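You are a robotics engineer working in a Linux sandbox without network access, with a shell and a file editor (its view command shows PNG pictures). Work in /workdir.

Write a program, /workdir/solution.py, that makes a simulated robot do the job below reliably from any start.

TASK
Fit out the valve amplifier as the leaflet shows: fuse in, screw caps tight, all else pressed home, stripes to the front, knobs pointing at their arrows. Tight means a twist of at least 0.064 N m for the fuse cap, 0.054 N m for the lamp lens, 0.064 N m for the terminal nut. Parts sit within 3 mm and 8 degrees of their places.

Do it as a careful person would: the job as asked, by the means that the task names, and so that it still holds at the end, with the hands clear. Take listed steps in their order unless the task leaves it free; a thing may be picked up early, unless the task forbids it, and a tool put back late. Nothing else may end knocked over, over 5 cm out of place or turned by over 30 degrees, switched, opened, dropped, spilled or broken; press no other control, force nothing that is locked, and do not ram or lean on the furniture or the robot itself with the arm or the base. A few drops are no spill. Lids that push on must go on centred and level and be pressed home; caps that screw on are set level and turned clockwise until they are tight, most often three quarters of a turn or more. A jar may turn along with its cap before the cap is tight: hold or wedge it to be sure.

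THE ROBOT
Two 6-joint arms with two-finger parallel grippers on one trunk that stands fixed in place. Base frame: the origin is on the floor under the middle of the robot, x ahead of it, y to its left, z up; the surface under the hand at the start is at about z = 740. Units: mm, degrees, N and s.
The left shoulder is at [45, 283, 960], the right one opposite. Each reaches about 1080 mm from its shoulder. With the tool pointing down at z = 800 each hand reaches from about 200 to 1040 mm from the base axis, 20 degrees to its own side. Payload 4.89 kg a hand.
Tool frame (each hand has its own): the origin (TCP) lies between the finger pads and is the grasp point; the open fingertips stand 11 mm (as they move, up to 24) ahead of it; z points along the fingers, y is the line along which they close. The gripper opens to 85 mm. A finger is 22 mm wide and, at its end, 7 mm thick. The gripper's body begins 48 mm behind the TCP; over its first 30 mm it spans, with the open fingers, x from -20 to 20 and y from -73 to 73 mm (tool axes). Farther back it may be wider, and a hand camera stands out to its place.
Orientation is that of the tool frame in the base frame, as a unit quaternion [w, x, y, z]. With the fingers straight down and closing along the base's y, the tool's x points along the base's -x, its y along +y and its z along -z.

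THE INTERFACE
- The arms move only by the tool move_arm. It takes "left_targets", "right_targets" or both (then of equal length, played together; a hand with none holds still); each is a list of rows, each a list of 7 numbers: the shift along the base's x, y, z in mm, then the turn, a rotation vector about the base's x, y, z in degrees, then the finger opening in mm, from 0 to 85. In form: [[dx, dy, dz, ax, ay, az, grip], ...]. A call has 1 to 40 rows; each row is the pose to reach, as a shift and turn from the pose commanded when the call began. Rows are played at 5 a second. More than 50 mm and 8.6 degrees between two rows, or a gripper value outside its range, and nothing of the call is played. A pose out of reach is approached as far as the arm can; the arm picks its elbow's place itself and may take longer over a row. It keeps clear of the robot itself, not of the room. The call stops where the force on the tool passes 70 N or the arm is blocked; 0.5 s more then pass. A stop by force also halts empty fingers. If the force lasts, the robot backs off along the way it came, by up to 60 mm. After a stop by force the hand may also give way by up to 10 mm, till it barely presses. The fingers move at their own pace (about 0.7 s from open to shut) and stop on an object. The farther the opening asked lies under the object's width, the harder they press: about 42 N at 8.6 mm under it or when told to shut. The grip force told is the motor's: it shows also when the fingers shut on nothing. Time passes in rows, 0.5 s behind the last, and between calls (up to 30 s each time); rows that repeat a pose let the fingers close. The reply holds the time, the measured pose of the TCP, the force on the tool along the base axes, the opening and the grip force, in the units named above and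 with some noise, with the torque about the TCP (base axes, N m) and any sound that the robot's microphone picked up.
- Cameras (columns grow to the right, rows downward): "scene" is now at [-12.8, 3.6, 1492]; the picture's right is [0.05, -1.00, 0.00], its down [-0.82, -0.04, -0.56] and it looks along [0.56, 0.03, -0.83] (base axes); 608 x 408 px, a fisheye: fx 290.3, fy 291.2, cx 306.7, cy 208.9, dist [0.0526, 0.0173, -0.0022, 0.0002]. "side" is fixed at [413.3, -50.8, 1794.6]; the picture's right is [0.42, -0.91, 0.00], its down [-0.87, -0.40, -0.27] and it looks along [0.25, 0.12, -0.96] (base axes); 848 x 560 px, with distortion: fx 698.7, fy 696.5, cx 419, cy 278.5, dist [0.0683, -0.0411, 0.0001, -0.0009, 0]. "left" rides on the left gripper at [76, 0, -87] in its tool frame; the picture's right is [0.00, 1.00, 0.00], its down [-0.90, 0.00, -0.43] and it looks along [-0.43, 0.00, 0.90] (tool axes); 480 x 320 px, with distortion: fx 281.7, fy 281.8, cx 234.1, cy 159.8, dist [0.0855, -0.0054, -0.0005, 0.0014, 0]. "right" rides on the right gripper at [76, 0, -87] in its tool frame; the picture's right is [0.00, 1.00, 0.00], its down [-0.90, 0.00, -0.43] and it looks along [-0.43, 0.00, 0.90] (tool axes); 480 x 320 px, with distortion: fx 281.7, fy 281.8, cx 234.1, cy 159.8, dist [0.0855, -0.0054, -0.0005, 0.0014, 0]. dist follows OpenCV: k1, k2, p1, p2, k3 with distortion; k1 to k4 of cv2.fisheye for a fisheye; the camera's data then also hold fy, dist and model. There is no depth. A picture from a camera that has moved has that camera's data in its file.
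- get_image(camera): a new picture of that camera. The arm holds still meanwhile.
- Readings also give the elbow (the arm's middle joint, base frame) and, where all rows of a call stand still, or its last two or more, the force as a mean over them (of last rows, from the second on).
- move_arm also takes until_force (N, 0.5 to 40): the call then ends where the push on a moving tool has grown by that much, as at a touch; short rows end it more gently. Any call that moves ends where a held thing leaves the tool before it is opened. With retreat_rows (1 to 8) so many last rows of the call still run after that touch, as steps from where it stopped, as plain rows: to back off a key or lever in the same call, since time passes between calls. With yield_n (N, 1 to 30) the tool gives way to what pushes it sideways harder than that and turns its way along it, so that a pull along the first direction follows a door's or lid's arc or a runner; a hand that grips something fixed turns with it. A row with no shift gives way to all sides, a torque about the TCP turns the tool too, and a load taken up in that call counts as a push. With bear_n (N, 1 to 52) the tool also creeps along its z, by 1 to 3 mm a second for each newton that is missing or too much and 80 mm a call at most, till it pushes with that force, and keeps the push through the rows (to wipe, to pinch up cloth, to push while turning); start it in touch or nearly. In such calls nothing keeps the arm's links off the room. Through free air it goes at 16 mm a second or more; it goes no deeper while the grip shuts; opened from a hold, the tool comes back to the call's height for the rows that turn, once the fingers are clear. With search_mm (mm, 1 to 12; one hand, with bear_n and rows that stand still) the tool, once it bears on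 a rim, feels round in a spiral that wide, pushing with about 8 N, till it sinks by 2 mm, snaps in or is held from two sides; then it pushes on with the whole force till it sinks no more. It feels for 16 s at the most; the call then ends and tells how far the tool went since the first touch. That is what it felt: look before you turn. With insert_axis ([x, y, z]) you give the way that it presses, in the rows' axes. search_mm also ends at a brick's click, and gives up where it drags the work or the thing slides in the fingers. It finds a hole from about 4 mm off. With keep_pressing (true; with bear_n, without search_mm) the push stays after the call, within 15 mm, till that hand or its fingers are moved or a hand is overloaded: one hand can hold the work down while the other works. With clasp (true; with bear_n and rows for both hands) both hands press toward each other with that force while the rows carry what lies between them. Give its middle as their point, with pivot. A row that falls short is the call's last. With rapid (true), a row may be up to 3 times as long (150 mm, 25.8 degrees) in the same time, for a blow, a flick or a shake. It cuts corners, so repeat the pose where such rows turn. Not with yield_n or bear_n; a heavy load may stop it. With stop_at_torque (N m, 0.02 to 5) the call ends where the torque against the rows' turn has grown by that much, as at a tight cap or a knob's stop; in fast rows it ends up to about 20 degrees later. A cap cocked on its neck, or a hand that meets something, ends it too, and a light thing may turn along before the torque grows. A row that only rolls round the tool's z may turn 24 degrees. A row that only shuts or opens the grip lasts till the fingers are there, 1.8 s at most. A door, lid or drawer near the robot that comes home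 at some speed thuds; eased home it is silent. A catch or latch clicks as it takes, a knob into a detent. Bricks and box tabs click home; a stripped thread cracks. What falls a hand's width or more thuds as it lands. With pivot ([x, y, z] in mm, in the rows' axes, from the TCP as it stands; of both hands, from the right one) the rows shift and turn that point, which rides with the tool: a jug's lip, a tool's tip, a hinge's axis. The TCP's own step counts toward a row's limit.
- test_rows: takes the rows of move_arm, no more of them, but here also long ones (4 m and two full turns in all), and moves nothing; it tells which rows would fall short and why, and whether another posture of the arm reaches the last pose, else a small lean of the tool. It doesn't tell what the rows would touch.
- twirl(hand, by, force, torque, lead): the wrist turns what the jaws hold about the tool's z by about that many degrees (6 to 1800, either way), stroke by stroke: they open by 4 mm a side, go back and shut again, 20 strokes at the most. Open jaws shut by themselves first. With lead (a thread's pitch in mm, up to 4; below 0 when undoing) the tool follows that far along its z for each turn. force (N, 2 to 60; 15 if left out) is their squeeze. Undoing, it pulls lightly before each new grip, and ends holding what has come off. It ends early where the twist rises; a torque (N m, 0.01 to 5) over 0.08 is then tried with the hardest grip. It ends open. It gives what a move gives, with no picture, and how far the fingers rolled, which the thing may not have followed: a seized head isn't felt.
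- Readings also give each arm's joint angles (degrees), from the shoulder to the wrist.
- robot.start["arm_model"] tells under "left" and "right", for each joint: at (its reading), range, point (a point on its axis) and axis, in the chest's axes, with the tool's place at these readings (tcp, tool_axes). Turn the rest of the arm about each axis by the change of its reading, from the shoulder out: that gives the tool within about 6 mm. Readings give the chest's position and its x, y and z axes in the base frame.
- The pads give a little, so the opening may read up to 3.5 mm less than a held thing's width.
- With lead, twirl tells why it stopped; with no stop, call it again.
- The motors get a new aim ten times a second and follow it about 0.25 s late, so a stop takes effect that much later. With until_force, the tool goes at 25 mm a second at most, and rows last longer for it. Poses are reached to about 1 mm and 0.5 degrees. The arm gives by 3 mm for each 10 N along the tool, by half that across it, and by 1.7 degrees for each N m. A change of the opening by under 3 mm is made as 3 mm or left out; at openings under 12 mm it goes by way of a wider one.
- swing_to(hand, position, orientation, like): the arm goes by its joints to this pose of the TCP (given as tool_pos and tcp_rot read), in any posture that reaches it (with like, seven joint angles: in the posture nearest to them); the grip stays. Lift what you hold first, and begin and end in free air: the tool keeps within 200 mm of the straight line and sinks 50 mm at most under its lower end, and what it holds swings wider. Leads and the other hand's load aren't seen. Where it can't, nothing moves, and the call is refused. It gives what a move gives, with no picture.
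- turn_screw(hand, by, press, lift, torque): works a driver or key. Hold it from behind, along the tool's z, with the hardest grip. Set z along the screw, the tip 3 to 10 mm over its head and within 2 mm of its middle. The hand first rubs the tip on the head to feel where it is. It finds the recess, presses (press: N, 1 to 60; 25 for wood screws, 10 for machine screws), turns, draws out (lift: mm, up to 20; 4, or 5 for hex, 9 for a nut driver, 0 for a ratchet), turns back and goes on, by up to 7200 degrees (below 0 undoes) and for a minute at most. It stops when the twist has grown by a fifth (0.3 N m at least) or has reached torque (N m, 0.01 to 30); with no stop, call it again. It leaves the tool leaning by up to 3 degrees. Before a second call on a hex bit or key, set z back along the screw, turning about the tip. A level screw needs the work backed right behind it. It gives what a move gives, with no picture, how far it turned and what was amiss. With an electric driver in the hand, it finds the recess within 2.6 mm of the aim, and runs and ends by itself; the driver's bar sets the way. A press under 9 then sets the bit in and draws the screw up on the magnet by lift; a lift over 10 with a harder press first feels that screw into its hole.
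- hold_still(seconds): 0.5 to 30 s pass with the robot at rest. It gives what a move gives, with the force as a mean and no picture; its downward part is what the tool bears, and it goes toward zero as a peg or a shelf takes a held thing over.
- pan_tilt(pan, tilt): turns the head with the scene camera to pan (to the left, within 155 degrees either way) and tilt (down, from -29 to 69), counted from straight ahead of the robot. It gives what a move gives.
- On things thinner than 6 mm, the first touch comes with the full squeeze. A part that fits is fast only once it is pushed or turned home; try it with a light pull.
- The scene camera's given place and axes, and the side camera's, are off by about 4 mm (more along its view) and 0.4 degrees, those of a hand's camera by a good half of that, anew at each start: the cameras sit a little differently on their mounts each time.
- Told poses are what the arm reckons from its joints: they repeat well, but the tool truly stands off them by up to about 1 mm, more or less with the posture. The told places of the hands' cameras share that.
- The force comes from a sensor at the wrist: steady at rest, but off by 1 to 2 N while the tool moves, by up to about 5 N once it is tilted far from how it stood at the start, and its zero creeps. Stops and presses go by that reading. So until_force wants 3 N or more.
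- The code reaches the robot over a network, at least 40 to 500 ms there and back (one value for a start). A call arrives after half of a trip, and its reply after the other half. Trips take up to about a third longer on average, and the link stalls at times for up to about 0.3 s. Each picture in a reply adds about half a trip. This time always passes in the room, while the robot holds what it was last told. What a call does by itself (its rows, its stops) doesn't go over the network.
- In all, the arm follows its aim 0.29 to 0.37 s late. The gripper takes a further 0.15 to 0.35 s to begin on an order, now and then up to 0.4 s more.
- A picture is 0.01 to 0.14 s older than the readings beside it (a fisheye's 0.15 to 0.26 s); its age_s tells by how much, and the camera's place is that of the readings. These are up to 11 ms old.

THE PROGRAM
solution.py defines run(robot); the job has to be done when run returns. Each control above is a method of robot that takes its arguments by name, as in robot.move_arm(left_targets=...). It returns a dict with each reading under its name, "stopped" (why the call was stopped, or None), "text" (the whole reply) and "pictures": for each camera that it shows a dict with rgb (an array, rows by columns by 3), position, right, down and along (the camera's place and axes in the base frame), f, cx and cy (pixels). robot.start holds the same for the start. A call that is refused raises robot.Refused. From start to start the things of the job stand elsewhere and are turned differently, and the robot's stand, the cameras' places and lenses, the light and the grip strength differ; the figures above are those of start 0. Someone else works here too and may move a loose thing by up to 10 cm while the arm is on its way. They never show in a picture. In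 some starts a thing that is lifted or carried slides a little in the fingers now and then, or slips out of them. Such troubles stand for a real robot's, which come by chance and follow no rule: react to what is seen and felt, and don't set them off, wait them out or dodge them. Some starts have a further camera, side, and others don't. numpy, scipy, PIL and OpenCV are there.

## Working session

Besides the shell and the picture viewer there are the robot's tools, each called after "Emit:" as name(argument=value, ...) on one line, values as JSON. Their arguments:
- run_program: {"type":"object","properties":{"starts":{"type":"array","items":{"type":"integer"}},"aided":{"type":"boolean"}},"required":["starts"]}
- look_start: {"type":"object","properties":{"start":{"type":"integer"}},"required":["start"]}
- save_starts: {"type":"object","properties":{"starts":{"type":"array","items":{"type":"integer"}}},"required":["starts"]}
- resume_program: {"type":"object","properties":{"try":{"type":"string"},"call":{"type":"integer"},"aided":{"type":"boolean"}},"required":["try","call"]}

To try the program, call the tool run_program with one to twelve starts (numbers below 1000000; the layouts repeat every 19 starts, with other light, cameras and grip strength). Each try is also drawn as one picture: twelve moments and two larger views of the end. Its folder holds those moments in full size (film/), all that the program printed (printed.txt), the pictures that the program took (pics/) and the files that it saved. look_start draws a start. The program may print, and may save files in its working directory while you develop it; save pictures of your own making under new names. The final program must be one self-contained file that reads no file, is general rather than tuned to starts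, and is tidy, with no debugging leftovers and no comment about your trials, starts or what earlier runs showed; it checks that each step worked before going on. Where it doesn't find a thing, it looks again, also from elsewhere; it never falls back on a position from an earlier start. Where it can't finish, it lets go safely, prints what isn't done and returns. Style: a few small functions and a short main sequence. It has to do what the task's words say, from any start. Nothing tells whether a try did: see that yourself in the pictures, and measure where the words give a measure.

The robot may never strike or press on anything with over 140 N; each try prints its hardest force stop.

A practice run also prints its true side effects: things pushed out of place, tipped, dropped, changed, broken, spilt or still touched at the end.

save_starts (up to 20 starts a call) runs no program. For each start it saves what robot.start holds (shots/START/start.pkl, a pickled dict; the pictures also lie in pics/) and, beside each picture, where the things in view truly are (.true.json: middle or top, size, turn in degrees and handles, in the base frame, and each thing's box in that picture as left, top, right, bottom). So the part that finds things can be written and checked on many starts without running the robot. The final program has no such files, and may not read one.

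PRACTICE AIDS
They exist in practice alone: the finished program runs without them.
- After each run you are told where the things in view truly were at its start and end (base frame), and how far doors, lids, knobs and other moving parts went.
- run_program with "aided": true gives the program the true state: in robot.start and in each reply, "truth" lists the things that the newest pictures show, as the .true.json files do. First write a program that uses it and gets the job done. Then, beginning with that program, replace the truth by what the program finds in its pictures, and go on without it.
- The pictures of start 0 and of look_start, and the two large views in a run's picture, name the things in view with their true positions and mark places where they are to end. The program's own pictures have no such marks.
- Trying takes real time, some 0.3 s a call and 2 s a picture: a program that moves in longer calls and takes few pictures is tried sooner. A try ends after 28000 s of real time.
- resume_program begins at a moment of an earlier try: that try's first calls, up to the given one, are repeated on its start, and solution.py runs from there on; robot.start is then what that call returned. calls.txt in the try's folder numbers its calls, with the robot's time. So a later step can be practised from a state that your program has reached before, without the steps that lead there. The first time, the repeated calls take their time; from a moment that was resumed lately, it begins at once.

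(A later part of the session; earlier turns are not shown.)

Emit:
run_program(starts=[244,245,246,247,248,249,250,251,252,253], aided=false)

```text
start 244: the program ran to its end; ended at 2284 s after 889 calls; force stops 0; side effects: none; picture: runs/048_start244/film.png
truly, at the start (base frame, mm): amplifier chassis middle [777.0, 58.0, 793.0], turned 96.0 degrees; cartridge fuse middle [595.0, 334.0, 760.0], turned 90.0 degrees; output valve middle [805.0, 266.0, 807.0], turned 90.0 degrees; output valve middle [805.0, 334.0, 807.0], turned 90.0 degrees; rectifier valve middle [735.0, 266.0, 796.0], turned 90.0 degrees; driver valve middle [595.0, 266.0, 780.0], turned 90.0 degrees; driver valve middle [665.0, 266.0, 780.0], turned 90.0 degrees; filter capacitor middle [573.0, 4.0, 754.0], turned 27.0 degrees; filter capacitor middle [933.0, 330.0, 754.0], turned -141.0 degrees; screening can middle [591.0, -238.0, 755.0], turned -54.0 degrees; screening can middle [920.0, -228.0, 755.0], turned -4.0 degrees; pointer knob middle [728.0, -186.0, 748.0], turned -73.0 degrees; pointer knob middle [842.0, -238.0, 748.0], turned -80.0 degrees; pointer knob middle [560.0, -144.0, 748.0], turned -57.0 degrees; fuse cap middle [738.0, -130.0, 753.0], turned -121.0 degrees; lamp lens middle [632.0, 83.0, 749.0], turned 122.0 degrees
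truly, at the end (base frame, mm): amplifier chassis middle [777.0, 58.0, 793.0], turned 96.0 degrees; output valve middle [771.0, 146.0, 837.0], turned -84.0 degrees; output valve middle [789.0, -30.0, 837.0], turned -84.0 degrees; rectifier valve middle [719.0, 52.0, 826.0], turned -84.0 degrees; driver valve middle [783.0, 29.0, 810.0], turned 6.0 degrees; driver valve middle [777.0, 87.0, 810.0], turned 6.0 degrees; filter capacitor middle [724.0, 5.0, 812.0], turned -84.0 degrees; filter capacitor middle [715.0, 100.0, 812.0], turned -84.0 degrees; screening can middle [783.0, 29.0, 819.0], turned 140.0 degrees; screening can middle [777.0, 87.0, 819.0], turned 128.0 degrees; pointer knob middle [839.0, 64.0, 801.0], turned 95.0 degrees; pointer knob middle [835.0, 106.0, 801.0], turned 96.0 degrees; pointer knob middle [843.0, 22.0, 801.0], turned 95.0 degrees; fuse cap middle [851.0, -63.0, 815.0], turned -20.0 degrees; lamp lens middle [847.0, -23.0, 803.0], turned 41.0 degrees; terminal nut middle [830.0, 151.0, 803.0], turned -111.0 degrees
The amplifier is fitted out.

start 245: the program ran to its end; ended at 2051 s after 800 calls; force stops 0; side effects: none; picture: runs/048_start245/film.png
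truly, at the start (base frame, mm): amplifier chassis middle [740.0, -5.0, 793.0], turned -90.0 degrees; cartridge fuse middle [595.0, 284.0, 760.0], turned 90.0 degrees; output valve middle [805.0, 216.0, 807.0], turned 90.0 degrees; output valve middle [805.0, 284.0, 807.0], turned 90.0 degrees; rectifier valve middle [735.0, 216.0, 796.0], turned 90.0 degrees; driver valve middle [595.0, 216.0, 780.0], turned 90.0 degrees; driver valve middle [665.0, 216.0, 780.0], turned 90.0 degrees; filter capacitor middle [531.0, 112.0, 754.0], turned -169.0 degrees; filter capacitor middle [545.0, 8.0, 754.0], turned -41.0 degrees; screening can middle [572.0, -428.0, 755.0], turned -98.0 degrees; screening can middle [536.0, -219.0, 755.0], turned 131.0 degrees; pointer knob middle [718.0, -196.0, 748.0], turned -92.0 degrees; pointer knob middle [825.0, -234.0, 748.0], turned -70.0 degrees; pointer knob middle [660.0, -222.0, 748.0], turned -114.0 degrees; fuse cap middle [599.0, -231.0, 753.0], turned -97.0 degrees; lamp lens middle [691.0, -270.0, 749.0], turned 180.0 degrees
truly, at the end (base frame, mm): amplifier chassis middle [740.0, -5.0, 793.0], turned -90.0 degrees; cartridge fuse middle [678.0, 123.0, 808.0], turned -150.0 degrees; output valve middle [737.0, 83.0, 837.0], turned 90.0 degrees; output valve middle [737.0, -93.0, 837.0], turned 90.0 degrees; rectifier valve middle [798.0, -5.0, 826.0], turned 90.0 degrees; driver valve middle [737.0, 24.0, 810.0], turned -90.0 degrees; driver valve middle [737.0, -34.0, 810.0], turned 0.0 degrees; filter capacitor middle [798.0, 43.0, 812.0], turned 90.0 degrees; filter capacitor middle [798.0, -53.0, 812.0], turned 90.0 degrees; screening can middle [737.0, -34.0, 819.0], turned -134.0 degrees; screening can middle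 [737.0, 24.0, 819.0], turned -120.0 degrees; pointer knob middle [678.0, -5.0, 801.0], turned -88.0 degrees; pointer knob middle [678.0, -47.0, 801.0], turned -88.0 degrees; pointer knob middle [678.0, 37.0, 801.0], turned -89.0 degrees; fuse cap middle [678.0, 123.0, 815.0], turned 131.0 degrees; lamp lens middle [678.0, 82.0, 803.0], turned -162.0 degrees
The amplifier is fitted out.

start 246: the program ran to its end; ended at 2249 s after 806 calls; force stops 0; side effects: none; picture: runs/048_start246/film.png
truly, at the start (base frame, mm): amplifier chassis middle [744.0, 53.0, 793.0], turned 8.0 degrees; cartridge fuse middle [645.0, 284.0, 760.0], turned 90.0 degrees; output valve middle [855.0, 216.0, 807.0], turned 90.0 degrees; output valve middle [855.0, 284.0, 807.0], turned 90.0 degrees; rectifier valve middle [785.0, 216.0, 796.0], turned 90.0 degrees; driver valve middle [645.0, 216.0, 780.0], turned 90.0 degrees; driver valve middle [715.0, 216.0, 780.0], turned 90.0 degrees; filter capacitor middle [785.0, 284.0, 781.0], turned 90.0 degrees; filter capacitor middle [561.0, 218.0, 754.0], turned 99.0 degrees; screening can middle [655.0, -172.0, 755.0], turned 68.0 degrees; screening can middle [785.0, -130.0, 755.0], turned -107.0 degrees; pointer knob middle [905.0, -224.0, 748.0], turned -88.0 degrees; pointer knob middle [776.0, -247.0, 748.0], turned -73.0 degrees; pointer knob middle [702.0, -243.0, 748.0], turned -77.0 degrees; fuse cap middle [801.0, -191.0, 753.0], turned -65.0 degrees; lamp lens middle [863.0, -186.0, 749.0], turned -88.0 degrees
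truly, at the end (base frame, mm): amplifier chassis middle [744.0, 53.0, 793.0], turned 8.0 degrees; cartridge fuse middle [626.0, -26.0, 808.0], turned 113.0 degrees; output valve middle [832.0, 62.0, 837.0], turned -172.0 degrees; output valve middle [657.0, 38.0, 837.0], turned -172.0 degrees; rectifier valve middle [736.0, 111.0, 826.0], turned -172.0 degrees; driver valve middle [716.0, 46.0, 810.0], turned 98.0 degrees; driver valve middle [773.0, 54.0, 810.0], turned 8.0 degrees; filter capacitor middle [688.0, 104.0, 812.0], turned -172.0 degrees; filter capacitor middle [783.0, 117.0, 812.0], turned -172.0 degrees; screening can middle [716.0, 46.0, 819.0], turned -23.0 degrees; screening can middle [773.0, 54.0, 819.0], turned -70.0 degrees; pointer knob middle [794.0, -2.0, 801.0], turned 8.0 degrees; pointer knob middle [753.0, -8.0, 801.0], turned 8.0 degrees; pointer knob middle [711.0, -14.0, 801.0], turned 8.0 degrees; fuse cap middle [626.0, -26.0, 815.0], turned 24.0 degrees; lamp lens middle [666.0, -20.0, 803.0], turned -30.0 degrees
The amplifier is fitted out.

start 247: the program ran to its end; ended at 2205 s after 830 calls; force stops 0; side effects: none; picture: runs/048_start247/film.png
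truly, at the start (base frame, mm): amplifier chassis middle [644.0, 51.0, 793.0], turned -106.0 degrees; cartridge fuse middle [595.0, 334.0, 760.0], turned 90.0 degrees; output valve middle [805.0, 266.0, 807.0], turned 90.0 degrees; output valve middle [805.0, 334.0, 807.0], turned 90.0 degrees; rectifier valve middle [735.0, 266.0, 796.0], turned 90.0 degrees; driver valve middle [595.0, 266.0, 780.0], turned 90.0 degrees; driver valve middle [665.0, 266.0, 780.0], turned 90.0 degrees; filter capacitor middle [807.0, 73.0, 754.0], turned 50.0 degrees; filter capacitor middle [506.0, 273.0, 754.0], turned 125.0 degrees; screening can middle [923.0, -148.0, 755.0], turned 147.0 degrees; screening can middle [606.0, -193.0, 755.0], turned -46.0 degrees; pointer knob middle [803.0, -140.0, 748.0], turned 160.0 degrees; pointer knob middle [691.0, -284.0, 748.0], turned -111.0 degrees; pointer knob middle [804.0, -208.0, 748.0], turned -62.0 degrees; fuse cap middle [751.0, -163.0, 753.0], turned -111.0 degrees; lamp lens middle [831.0, -46.0, 749.0], turned 180.0 degrees
truly, at the end (base frame, mm): amplifier chassis middle [644.0, 51.0, 793.0], turned -106.0 degrees; cartridge fuse middle [620.0, 191.0, 808.0], turned 59.0 degrees; output valve middle [617.0, -33.0, 837.0], turned 74.0 degrees; output valve middle [665.0, 136.0, 837.0], turned 74.0 degrees; rectifier valve middle [700.0, 35.0, 826.0], turned 74.0 degrees; driver valve middle [649.0, 80.0, 810.0], turned 74.0 degrees; driver valve middle [633.0, 24.0, 810.0], turned 74.0 degrees; filter capacitor middle [686.0, -11.0, 812.0], turned 74.0 degrees; filter capacitor middle [713.0, 81.0, 812.0], turned 74.0 degrees; screening can middle [633.0, 24.0, 819.0], turned -1.0 degrees; screening can middle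 [649.0, 80.0, 819.0], turned -135.0 degrees; pointer knob middle [584.0, 68.0, 801.0], turned -107.0 degrees; pointer knob middle [596.0, 109.0, 801.0], turned -107.0 degrees; pointer knob middle [572.0, 28.0, 801.0], turned -106.0 degrees; fuse cap middle [620.0, 191.0, 815.0], turned 27.0 degrees; lamp lens middle [609.0, 152.0, 803.0], turned -59.0 degrees
The amplifier is fitted out.

start 248: the program ran to its end; ended at 2169 s after 876 calls; force stops 0; side effects: none; picture: runs/048_start248/film.png
truly, at the start (base frame, mm): amplifier chassis middle [640.0, 45.0, 793.0], turned -90.0 degrees; cartridge fuse middle [495.0, 334.0, 760.0], turned 90.0 degrees; output valve middle [705.0, 266.0, 807.0], turned 90.0 degrees; output valve middle [705.0, 334.0, 807.0], turned 90.0 degrees; rectifier valve middle [635.0, 266.0, 796.0], turned 90.0 degrees; driver valve middle [495.0, 266.0, 780.0], turned 90.0 degrees; driver valve middle [565.0, 266.0, 780.0], turned 90.0 degrees; filter capacitor middle [819.0, 307.0, 754.0], turned 13.0 degrees; filter capacitor middle [498.0, 192.0, 754.0], turned 126.0 degrees; screening can middle [431.0, -351.0, 755.0], turned 48.0 degrees; screening can middle [480.0, -144.0, 755.0], turned -162.0 degrees; pointer knob middle [720.0, -194.0, 748.0], turned 161.0 degrees; pointer knob middle [538.0, -236.0, 748.0], turned 64.0 degrees; pointer knob middle [473.0, -61.0, 748.0], turned -59.0 degrees; fuse cap middle [687.0, -150.0, 749.0], turned -180.0 degrees; lamp lens middle [457.0, 87.0, 749.0], turned -166.0 degrees
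truly, at the end (base frame, mm): amplifier chassis middle [640.0, 45.0, 793.0], turned -90.0 degrees; cartridge fuse middle [578.0, 173.0, 808.0], turned 120.0 degrees; output valve middle [637.0, -43.0, 837.0], turned 90.0 degrees; output valve middle [637.0, 133.0, 837.0], turned 90.0 degrees; rectifier valve middle [698.0, 45.0, 826.0], turned 90.0 degrees; driver valve middle [637.0, 74.0, 810.0], turned 0.0 degrees; driver valve middle [637.0, 16.0, 810.0], turned 180.0 degrees; filter capacitor middle [698.0, -3.0, 812.0], turned 90.0 degrees; filter capacitor middle [698.0, 93.0, 812.0], turned 90.0 degrees; screening can middle [637.0, 74.0, 819.0], turned 138.0 degrees; screening can middle [637.0, 16.0, 819.0], turned -74.0 degrees; pointer knob middle [578.0, 3.0, 801.0], turned -90.0 degrees; pointer knob middle [578.0, 45.0, 801.0], turned -91.0 degrees; pointer knob middle [578.0, 87.0, 801.0], turned -90.0 degrees; fuse cap middle [578.0, 173.0, 815.0], turned 60.0 degrees; lamp lens middle [578.0, 132.0, 803.0], turned 150.0 degrees
The amplifier is fitted out.

start 249: the program ran to its end; ended at 2143 s after 860 calls; force stops 0; side effects: none; picture: runs/048_start249/film.png
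truly, at the start (base frame, mm): amplifier chassis middle [690.0, -105.0, 793.0], turned -90.0 degrees; cartridge fuse middle [545.0, 184.0, 760.0], turned 90.0 degrees; output valve middle [755.0, 116.0, 807.0], turned 90.0 degrees; output valve middle [755.0, 184.0, 807.0], turned 90.0 degrees; rectifier valve middle [685.0, 116.0, 796.0], turned 90.0 degrees; driver valve middle [545.0, 116.0, 780.0], turned 90.0 degrees; driver valve middle [615.0, 116.0, 780.0], turned 90.0 degrees; filter capacitor middle [924.0, 172.0, 754.0], turned 172.0 degrees; filter capacitor middle [517.0, 37.0, 754.0], turned -111.0 degrees; screening can middle [810.0, -188.0, 755.0], turned -127.0 degrees; screening can middle [529.0, -293.0, 755.0], turned -131.0 degrees; pointer knob middle [672.0, -302.0, 748.0], turned 53.0 degrees; pointer knob middle [685.0, -354.0, 748.0], turned -122.0 degrees; pointer knob middle [608.0, -314.0, 748.0], turned -92.0 degrees; fuse cap middle [640.0, -421.0, 753.0], turned -61.0 degrees; lamp lens middle [527.0, -61.0, 749.0], turned -36.0 degrees
truly, at the end (base frame, mm): amplifier chassis middle [690.0, -105.0, 793.0], turned -90.0 degrees; cartridge fuse middle [628.0, 23.0, 808.0], turned -105.0 degrees; output valve middle [687.0, -17.0, 837.0], turned 90.0 degrees; output valve middle [687.0, -193.0, 837.0], turned 90.0 degrees; rectifier valve middle [749.0, -105.0, 826.0], turned 90.0 degrees; driver valve middle [687.0, -76.0, 810.0], turned 90.0 degrees; driver valve middle [687.0, -134.0, 810.0], turned 90.0 degrees; filter capacitor middle [748.0, -153.0, 812.0], turned 90.0 degrees; filter capacitor middle [748.0, -57.0, 812.0], turned 90.0 degrees; screening can middle [687.0, -134.0, 819.0], turned 62.0 degrees; screening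 can middle [687.0, -76.0, 819.0], turned 136.0 degrees; pointer knob middle [628.0, -105.0, 801.0], turned -91.0 degrees; pointer knob middle [628.0, -147.0, 801.0], turned -89.0 degrees; pointer knob middle [628.0, -63.0, 801.0], turned -88.0 degrees; fuse cap middle [628.0, 23.0, 815.0], turned 108.0 degrees; lamp lens middle [628.0, -18.0, 803.0], turned -2.0 degrees
The amplifier is fitted out.

start 250: the program ran to its end; ended at 2521 s after 889 calls; force stops 0; side effects: none; picture: runs/048_start250/film.png
truly, at the start (base frame, mm): amplifier chassis middle [640.0, 95.0, 793.0], turned -90.0 degrees; cartridge fuse middle [462.0, 373.0, 760.0], turned 91.0 degrees; output valve middle [673.0, 308.0, 807.0], turned 91.0 degrees; output valve middle [672.0, 376.0, 807.0], turned 91.0 degrees; rectifier valve middle [603.0, 307.0, 796.0], turned 91.0 degrees; driver valve middle [463.0, 305.0, 780.0], turned 91.0 degrees; driver valve middle [533.0, 306.0, 780.0], turned 91.0 degrees; filter capacitor middle [494.0, 216.0, 754.0], turned -177.0 degrees; filter capacitor middle [827.0, 356.0, 754.0], turned -41.0 degrees; screening can middle [415.0, -157.0, 755.0], turned -67.0 degrees; screening can middle [518.0, -256.0, 755.0], turned 153.0 degrees; pointer knob middle [664.0, -114.0, 748.0], turned -102.0 degrees; pointer knob middle [766.0, -187.0, 748.0], turned -118.0 degrees; pointer knob middle [681.0, -159.0, 748.0], turned -71.0 degrees; fuse cap middle [608.0, -113.0, 749.0], turned -124.0 degrees; lamp lens middle [494.0, -67.0, 749.0], turned -86.0 degrees
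truly, at the end (base frame, mm): amplifier chassis middle [640.0, 95.0, 793.0], turned -90.0 degrees; cartridge fuse middle [578.0, 223.0, 808.0], turned 0.0 degrees; output valve middle [637.0, 7.0, 837.0], turned 90.0 degrees; output valve middle [637.0, 183.0, 837.0], turned 90.0 degrees; rectifier valve middle [698.0, 95.0, 826.0], turned 90.0 degrees; driver valve middle [637.0, 124.0, 810.0], turned -90.0 degrees; driver valve middle [637.0, 66.0, 810.0], turned 90.0 degrees; filter capacitor middle [698.0, 143.0, 812.0], turned 90.0 degrees; filter capacitor middle [698.0, 47.0, 812.0], turned 90.0 degrees; screening can middle [637.0, 124.0, 819.0], turned 3.0 degrees; screening can middle [637.0, 66.0, 819.0], turned 137.0 degrees; pointer knob middle [578.0, 137.0, 801.0], turned -89.0 degrees; pointer knob middle [578.0, 53.0, 801.0], turned -90.0 degrees; pointer knob middle [578.0, 95.0, 801.0], turned -89.0 degrees; fuse cap middle [578.0, 223.0, 815.0], turned 117.0 degrees; lamp lens middle [578.0, 182.0, 803.0], turned 68.0 degrees
The amplifier is fitted out.

start 251: the program ran to its end; ended at 2227 s after 874 calls; force stops 0; side effects: none; picture: runs/048_start251/film.png
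truly, at the start (base frame, mm): amplifier chassis middle [640.0, 95.0, 793.0], turned -90.0 degrees; cartridge fuse middle [496.0, 373.0, 760.0], turned 87.0 degrees; output valve middle [703.0, 295.0, 807.0], turned 87.0 degrees; output valve middle [706.0, 363.0, 807.0], turned 87.0 degrees; rectifier valve middle [633.0, 298.0, 796.0], turned 87.0 degrees; driver valve middle [493.0, 305.0, 780.0], turned 87.0 degrees; driver valve middle [563.0, 301.0, 780.0], turned 87.0 degrees; filter capacitor middle [413.0, 366.0, 754.0], turned 163.0 degrees; filter capacitor middle [473.0, 75.0, 754.0], turned -73.0 degrees; screening can middle [508.0, -114.0, 755.0], turned -87.0 degrees; screening can middle [443.0, -88.0, 755.0], turned -104.0 degrees; pointer knob middle [636.0, -97.0, 748.0], turned 56.0 degrees; pointer knob middle [696.0, -179.0, 748.0], turned -102.0 degrees; pointer knob middle [590.0, -136.0, 748.0], turned -106.0 degrees; fuse cap middle [499.0, -178.0, 753.0], turned -104.0 degrees; lamp lens middle [687.0, -137.0, 749.0], turned -94.0 degrees
truly, at the end (base frame, mm): amplifier chassis middle [640.0, 95.0, 793.0], turned -90.0 degrees; cartridge fuse middle [577.0, 223.0, 808.0], turned 90.0 degrees; output valve middle [637.0, 183.0, 837.0], turned 90.0 degrees; output valve middle [637.0, 7.0, 837.0], turned 90.0 degrees; rectifier valve middle [698.0, 95.0, 826.0], turned 90.0 degrees; driver valve middle [637.0, 124.0, 810.0], turned 90.0 degrees; driver valve middle [637.0, 66.0, 810.0], turned 0.0 degrees; filter capacitor middle [698.0, 143.0, 812.0], turned 90.0 degrees; filter capacitor middle [698.0, 47.0, 812.0], turned 90.0 degrees; screening can middle [637.0, 66.0, 819.0], turned 149.0 degrees; screening can middle [637.0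, 124.0, 819.0], turned -151.0 degrees; pointer knob middle [578.0, 95.0, 801.0], turned -88.0 degrees; pointer knob middle [578.0, 53.0, 801.0], turned -91.0 degrees; pointer knob middle [578.0, 137.0, 801.0], turned -89.0 degrees; fuse cap middle [578.0, 223.0, 815.0], turned 79.0 degrees; lamp lens middle [578.0, 182.0, 803.0], turned -85.0 degrees
Looking again: the capacitor left the fingers.
The amplifier is fitted out.

start 252: the program ran to its end; ended at 2524 s after 1024 calls; force stops 0; side effects: none; picture: runs/048_start252/film.png
truly, at the start (base frame, mm): amplifier chassis middle [690.0, 95.0, 793.0], turned -90.0 degrees; cartridge fuse middle [584.0, 384.0, 760.0], turned 90.0 degrees; output valve middle [794.0, 316.0, 807.0], turned 90.0 degrees; output valve middle [794.0, 384.0, 807.0], turned 90.0 degrees; rectifier valve middle [724.0, 316.0, 796.0], turned 90.0 degrees; driver valve middle [584.0, 316.0, 780.0], turned 90.0 degrees; driver valve middle [654.0, 316.0, 780.0], turned 90.0 degrees; filter capacitor middle [478.0, 328.0, 754.0], turned 27.0 degrees; filter capacitor middle [479.0, 191.0, 754.0], turned 43.0 degrees; screening can middle [629.0, -264.0, 755.0], turned 71.0 degrees; screening can middle [761.0, -130.0, 755.0], turned 87.0 degrees; pointer knob middle [699.0, -85.0, 748.0], turned -92.0 degrees; pointer knob middle [706.0, -151.0, 748.0], turned -92.0 degrees; pointer knob middle [664.0, -155.0, 748.0], turned -91.0 degrees; fuse cap middle [557.0, -191.0, 753.0], turned -99.0 degrees; lamp lens middle [616.0, -124.0, 749.0], turned -53.0 degrees
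truly, at the end (base frame, mm): amplifier chassis middle [690.0, 95.0, 793.0], turned -90.0 degrees; cartridge fuse middle [628.0, 223.0, 808.0], turned 6.0 degrees; output valve middle [687.0, 183.0, 837.0], turned 90.0 degrees; output valve middle [687.0, 7.0, 837.0], turned 90.0 degrees; rectifier valve middle [749.0, 95.0, 826.0], turned 90.0 degrees; driver valve middle [687.0, 124.0, 810.0], turned 0.0 degrees; driver valve middle [687.0, 66.0, 810.0], turned -180.0 degrees; filter capacitor middle [748.0, 47.0, 812.0], turned 90.0 degrees; filter capacitor middle [748.0, 143.0, 812.0], turned 90.0 degrees; screening can middle [687.0, 124.0, 819.0], turned -46.0 degrees; screening can middle [687.0, 66.0, 819.0], turned -82.0 degrees; pointer knob middle [628.0, 95.0, 801.0], turned -91.0 degrees; pointer knob middle [628.0, 53.0, 801.0], turned -89.0 degrees; pointer knob middle [628.0, 137.0, 801.0], turned -89.0 degrees; fuse cap middle [628.0, 223.0, 815.0], turned -85.0 degrees; lamp lens middle [628.0, 182.0, 803.0], turned -113.0 degrees
Looking again: the fuse cap is not where it was seen.
Looking again: the capacitor left the fingers.
Looking again: the fingers met something on their way to the screening can.
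The amplifier is fitted out.

start 253: the program ran to its end; ended at 2377 s after 956 calls; force stops 0; side effects: none; picture: runs/048_start253/film.png
truly, at the start (base frame, mm): amplifier chassis middle [765.0, -103.0, 793.0], turned -172.0 degrees; cartridge fuse middle [631.0, 180.0, 760.0], turned 90.0 degrees; output valve middle [842.0, 114.0, 807.0], turned 90.0 degrees; output valve middle [841.0, 182.0, 807.0], turned 90.0 degrees; rectifier valve middle [772.0, 113.0, 796.0], turned 90.0 degrees; driver valve middle [632.0, 112.0, 780.0], turned 90.0 degrees; driver valve middle [702.0, 113.0, 780.0], turned 90.0 degrees; filter capacitor middle [974.0, 192.0, 754.0], turned 94.0 degrees; filter capacitor middle [562.0, -31.0, 754.0], turned 36.0 degrees; screening can middle [588.0, -263.0, 755.0], turned -39.0 degrees; screening can middle [854.0, -328.0, 755.0], turned 77.0 degrees; pointer knob middle [692.0, -247.0, 748.0], turned -61.0 degrees; pointer knob middle [927.0, -352.0, 748.0], turned -67.0 degrees; pointer knob middle [788.0, -354.0, 748.0], turned -60.0 degrees; fuse cap middle [747.0, -448.0, 749.0], turned 84.0 degrees; lamp lens middle [576.0, -348.0, 749.0], turned 44.0 degrees
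truly, at the end (base frame, mm): amplifier chassis middle [765.0, -103.0, 793.0], turned -172.0 degrees; output valve middle [678.0, -112.0, 837.0], turned 8.0 degrees; output valve middle [852.0, -87.0, 837.0], turned 8.0 degrees; rectifier valve middle [773.0, -160.0, 826.0], turned 8.0 degrees; driver valve middle [793.0, -96.0, 810.0], turned -172.0 degrees; driver valve middle [736.0, -104.0, 810.0], turned 8.0 degrees; filter capacitor middle [726.0, -167.0, 812.0], turned 8.0 degrees; filter capacitor middle [821.0, -153.0, 812.0], turned 8.0 degrees; screening can middle [793.0, -96.0, 819.0], turned -24.0 degrees; screening can middle [736.0, -104.0, 819.0], turned -131.0 degrees; pointer knob middle [798.0, -35.0, 801.0], turned -173.0 degrees; pointer knob middle [715.0, -47.0, 801.0], turned -172.0 degrees; pointer knob middle [756.0, -41.0, 801.0], turned -172.0 degrees; fuse cap middle [883.0, -23.0, 815.0], turned -153.0 degrees; lamp lens middle [842.0, -29.0, 803.0], turned 100.0 degrees; terminal nut middle [670.0, -54.0, 803.0], turned 82.0 degrees
Looking again: the capacitor is not where it was seen.
The amplifier is fitted out.
```

```bash
cd /workdir; ls runs/048_start244/pics | tail -6; ls runs/048_start244; cat > dev/t79.py <<'EOF'
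import cv2,glob,json,numpy as np,sys
tiles=[]
for s in range(244,254):
    fs=sorted(glob.glob(f'/workdir/runs/048_start{s}/pics/*.png')+glob.glob(f'/workdir/runs/048_start{s}/pics/*.jpg'),key=lambda f:int(f.split('/')[-1].split('_')[0]))
    print(s,len(fs),[f.split('/')[-1] for f in fs[-3:]])
    im=cv2.imread(fs[-2]); im=cv2.resize(im,(600,400),interpolation=cv2.INTER_CUBIC)
    cv2.putText(im,str(s),(5,22),0,.8,(0,255,255),2); tiles.append(im)
tiles+=[0*tiles[0]]*2
cv2.imwrite('/workdir/pics/a.png',np.vstack([np.hstack(tiles[i:i+3]) for i in range(0,12,3)]))
EOF
python dev/t79.py
```

```text
951_left.json
951_left.png
953_left.json
953_left.png
955_left.json
955_left.png
calls.txt
film
film.png
pics
printed.txt
solution.py
244 126 ['951_left.png', '953_left.png', '955_left.png']
245 114 ['857_left.png', '859_left.png', '862_left.png']
246 113 ['867_left.png', '869_left.png', '872_left.png']
247 123 ['889_left.png', '891_left.png', '894_left.png']
248 124 ['935_left.png', '937_left.png', '941_left.png']
249 119 ['918_left.png', '920_left.png', '924_left.png']
250 126 ['950_left.png', '952_left.png', '955_left.png']
251 142 ['931_left.png', '933_left.png', '936_left.png']
252 188 ['1084_left.png', '1087_left.png', '1090_left.png']
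253 154 ['1016_left.png', '1018_left.png', '1020_left.png']
```

View /workdir/pics/a.png

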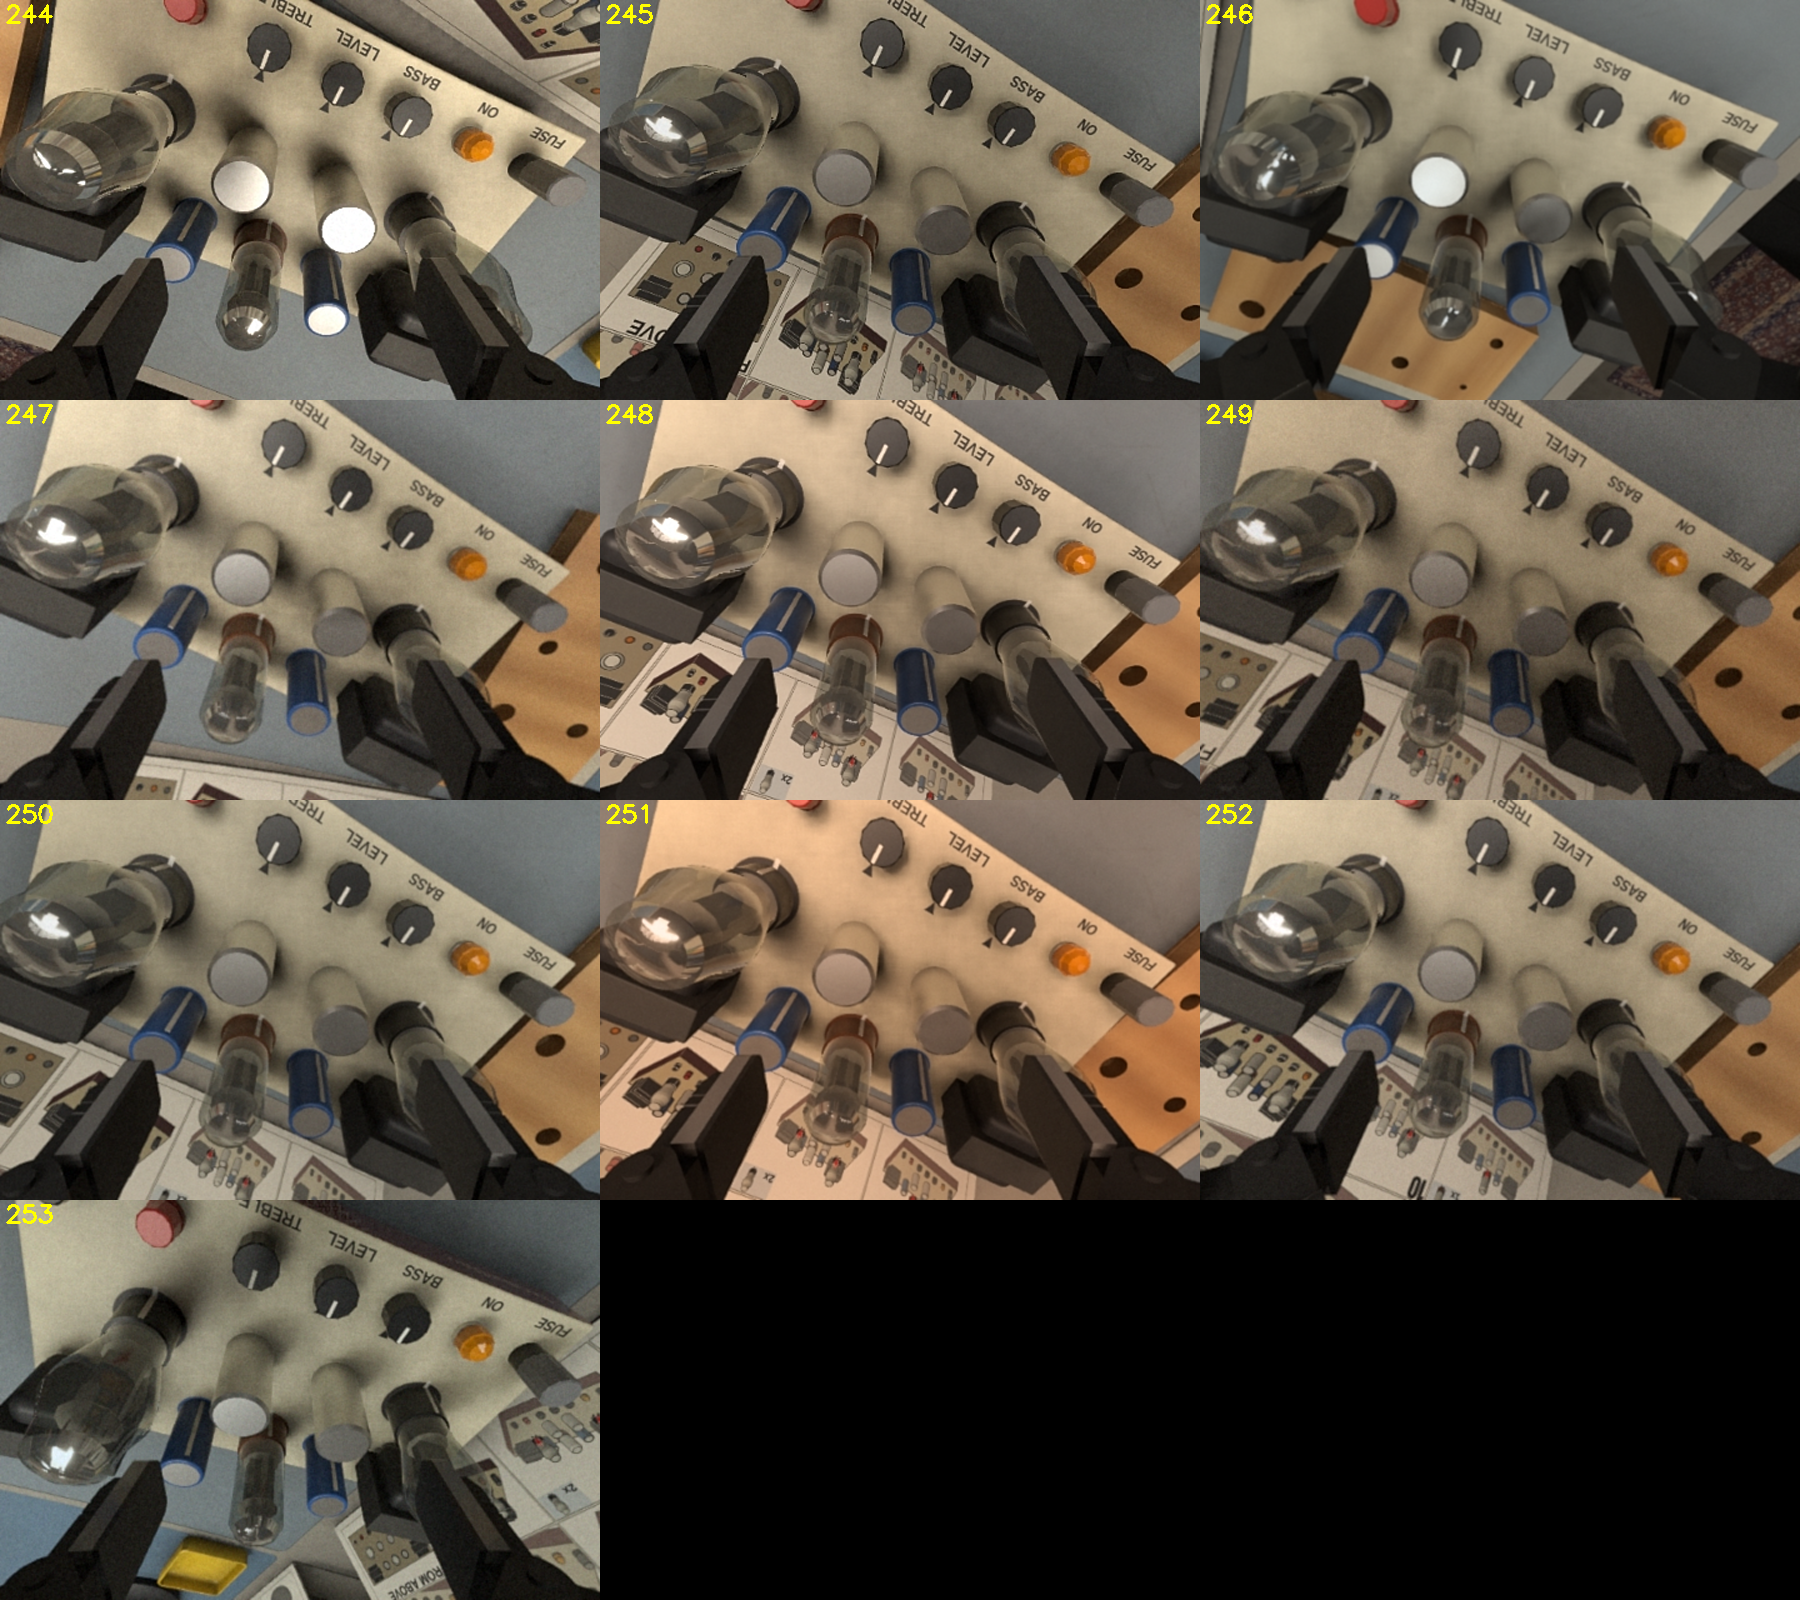

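```bash
cd /workdir; sed -i 's/fs\[-2\])/fs[int(sys.argv[1])])/' dev/t79.py; python dev/t79.py -3 >/dev/null; cp pics/a.png pics/b.png; python - <<'EOF'
import cv2,glob,numpy as np
# fuse: pictures right after it was put in, before the cap
for s in (244,253):
    print(s,[f.split('/')[-1] for f in sorted(glob.glob(f'/workdir/runs/048_start{s}/pics/*.png'),key=lambda f:int(f.split('/')[-1].split('_')[0]))][50:62])
EOF
```

```text
244 ['155_left.png', '159_left.png', '165_left.png', '169_left.png', '177_left.png', '186_left.png', '208_right.png', '212_right.png', '222_right.png', '259_right.png', '267_right.png', '308_left.png']
253 ['139_left.png', '143_left.png', '145_left.png', '150_left.png', '156_left.png', '165_left.png', '182_right.png', '185_right.png', '189_right.png', '206_right.png', '213_right.png', '249_right.png']
```

View /workdir/pics/b.png

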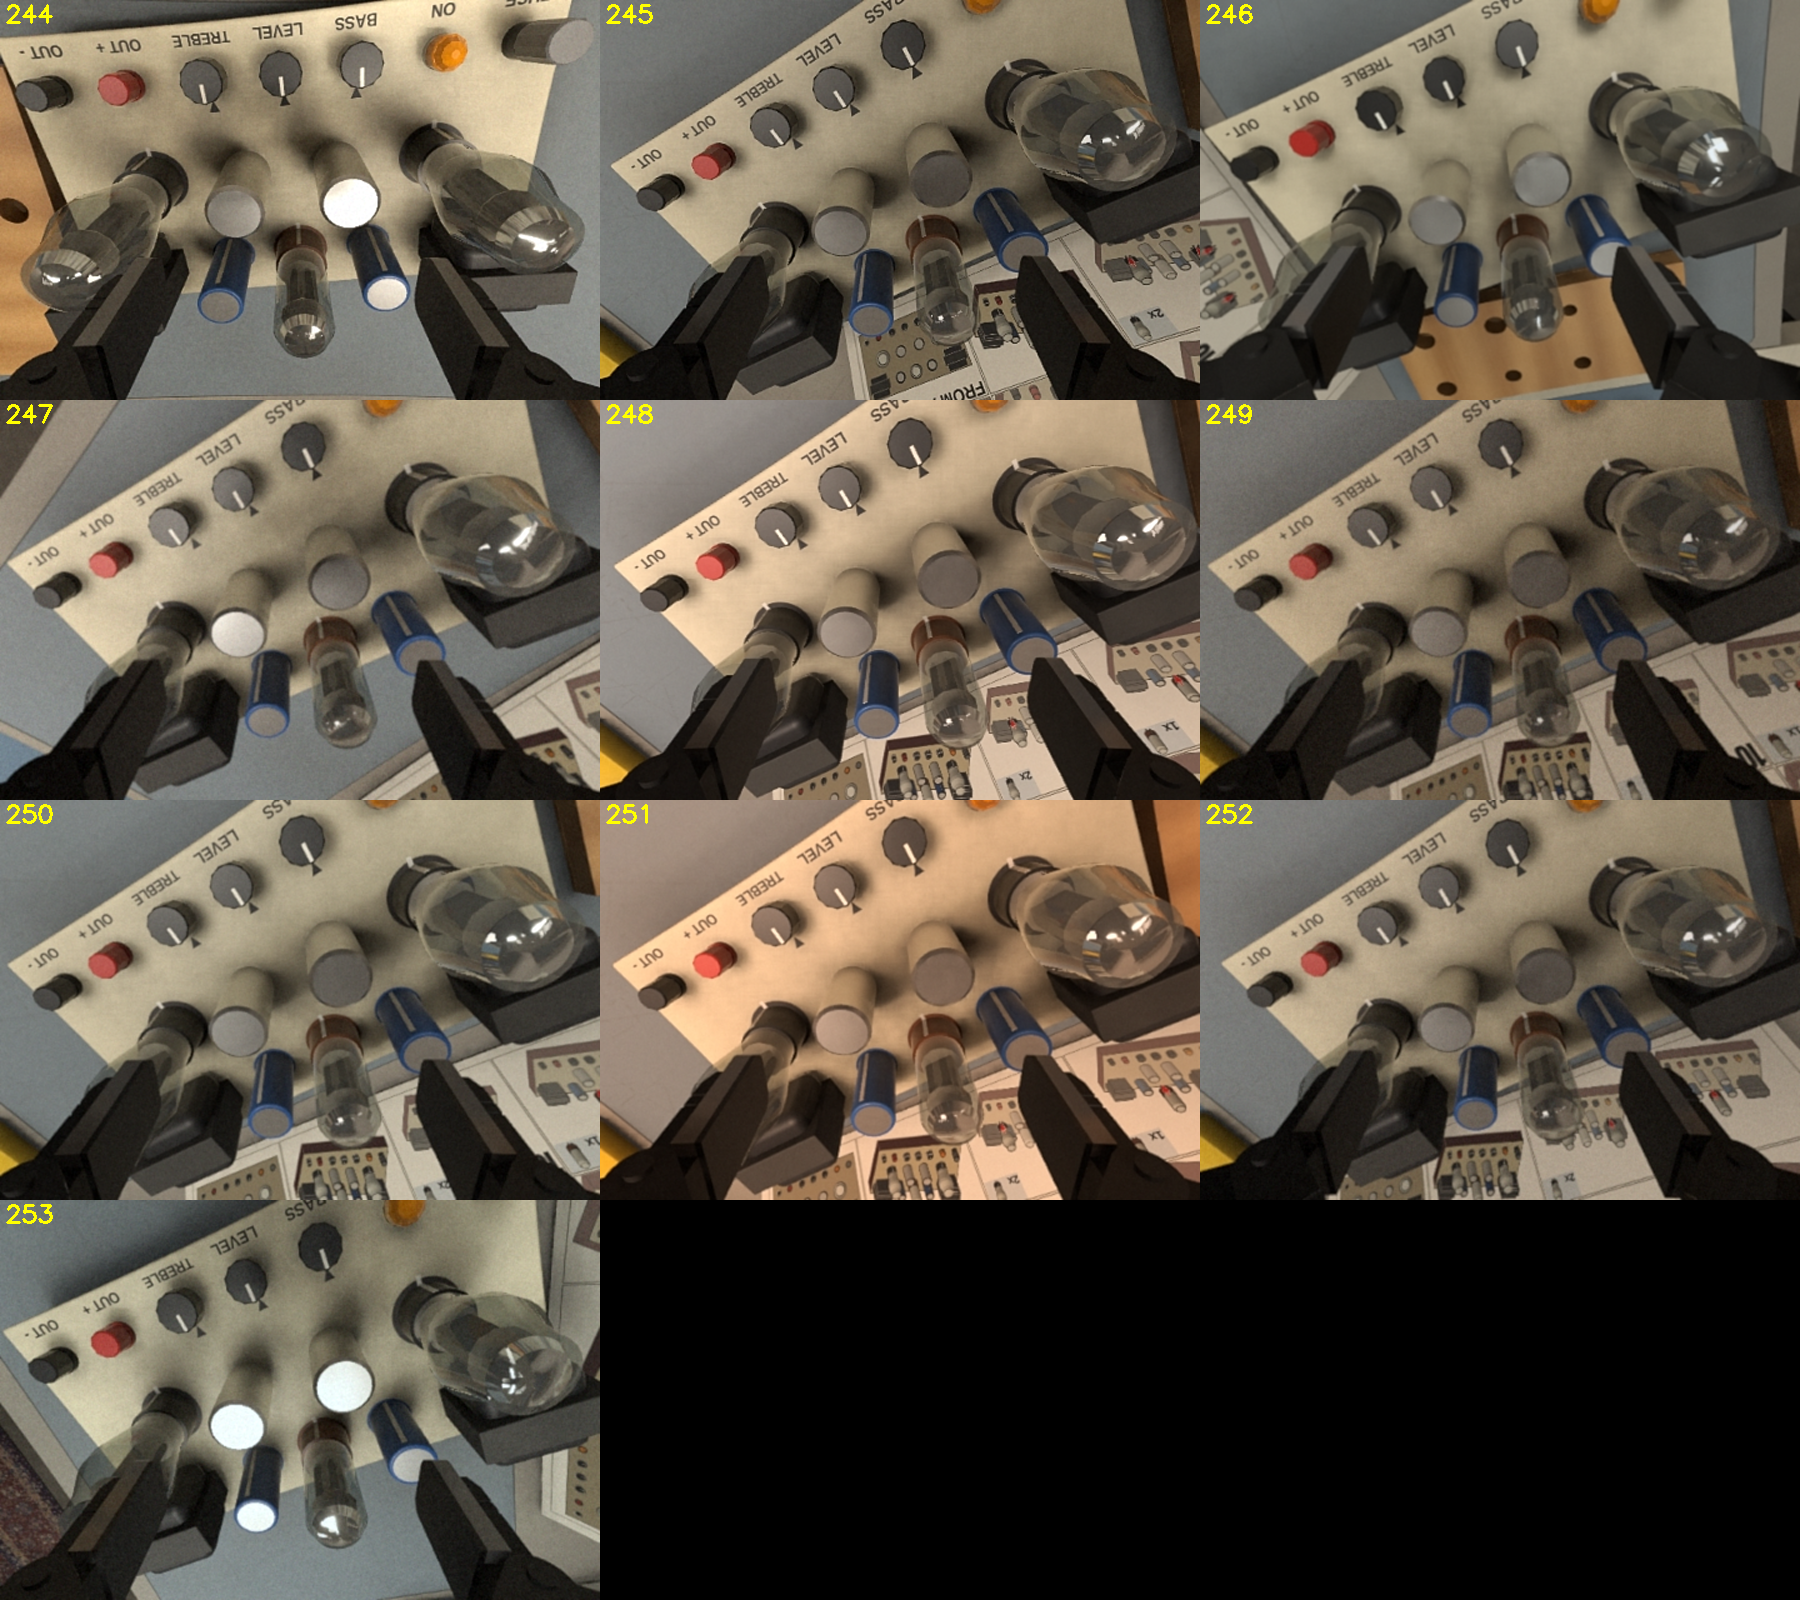

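```bash
cd /workdir; cat > dev/t80.py <<'EOF'
import numpy as np,cv2,glob
S=dict(o=[(-88,-3),(88,-3)],r=[(0,58)],d=[(-29,-3),(29,-3)],c=[(-48,58),(48,58)],k=[(-42,-62),(0,-62),(42,-62)],f=[(-128,-62)],l=[(-87,-62)],n=[(87,-62),(128,-62)])
D={244:((777,58,96),'o771,146 o789,-30 r719,52 d783,29 d777,87 c724,5 c715,100 k839,64 k835,106 k843,22 f851,-63 l847,-23 n830,151'),
246:((744,53,8),'f626,-26 o832,62 o657,38 r736,111 d716,46 d773,54 c688,104 c783,117 k794,-2 k753,-8 k711,-14 l666,-20'),
247:((644,51,-106),'f620,191 o617,-33 o665,136 r700,35 d649,80 d633,24 c686,-11 c713,81 k584,68 k596,109 k572,28 l609,152'),
253:((765,-103,-172),'o678,-112 o852,-87 r773,-160 d793,-96 d736,-104 c726,-167 c821,-153 k798,-35 k715,-47 k756,-41 f883,-23 l842,-29 n670,-54')}
for s,((x,y,a),t) in D.items():
    a=np.radians(a);R=np.array([[np.cos(a),-np.sin(a)],[np.sin(a),np.cos(a)]])
    print(s,'worst offset',round(max(np.linalg.norm(np.array(S[w[0]])@R.T+(x,y)-eval(w[1:]),axis=1).min() for w in t.split()),1))
n=lambda f:int(f.split('/')[-1].split('_')[0])
print([f.split('/')[-1][:-4] for f in sorted(glob.glob('runs/048_start252/pics/*.png'),key=n) if n(f)>780])
ims=[cv2.imread(f'runs/048_start{s}/pics/{p}.png') for s,p in((244,'186_left'),(244,'222_right'),(253,'165_left'),(253,'189_right'))]
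ims=[cv2.resize(i,None,fx=1.7,fy=1.7,interpolation=cv2.INTER_CUBIC) for i in ims]
cv2.imwrite('pics/a.png',np.vstack([np.hstack(ims[:2]),np.hstack(ims[2:])]))
EOF
python dev/t80.py; cat runs/048_start252/printed.txt
```

```text
244 worst offset 1.2
246 worst offset 0.7
247 worst offset 0.9
253 worst offset 0.9
['794_left', '802_left', '816_left', '823_left', '840_left', '844_left', '852_right', '867_right', '876_right', '893_right', '896_right', '901_right', '908_left', '910_left', '912_left', '914_left', '916_left', '918_left', '920_left', '922_left', '925_left', '927_left', '930_left', '935_right', '938_right', '941_right', '943_right', '946_right', '948_right', '950_right', '952_right', '954_right', '956_right', '959_right', '964_right', '967_right', '971_right', '989_right', '996_right', '1015_left', '1024_left', '1040_left', '1047_left', '1060_left', '1070_left', '1084_left', '1087_left', '1090_left']
Looking again: the fuse cap is not where it was seen.
Looking again: the capacitor left the fingers.
Looking again: the fingers met something on their way to the screening can.
The amplifier is fitted out.
```

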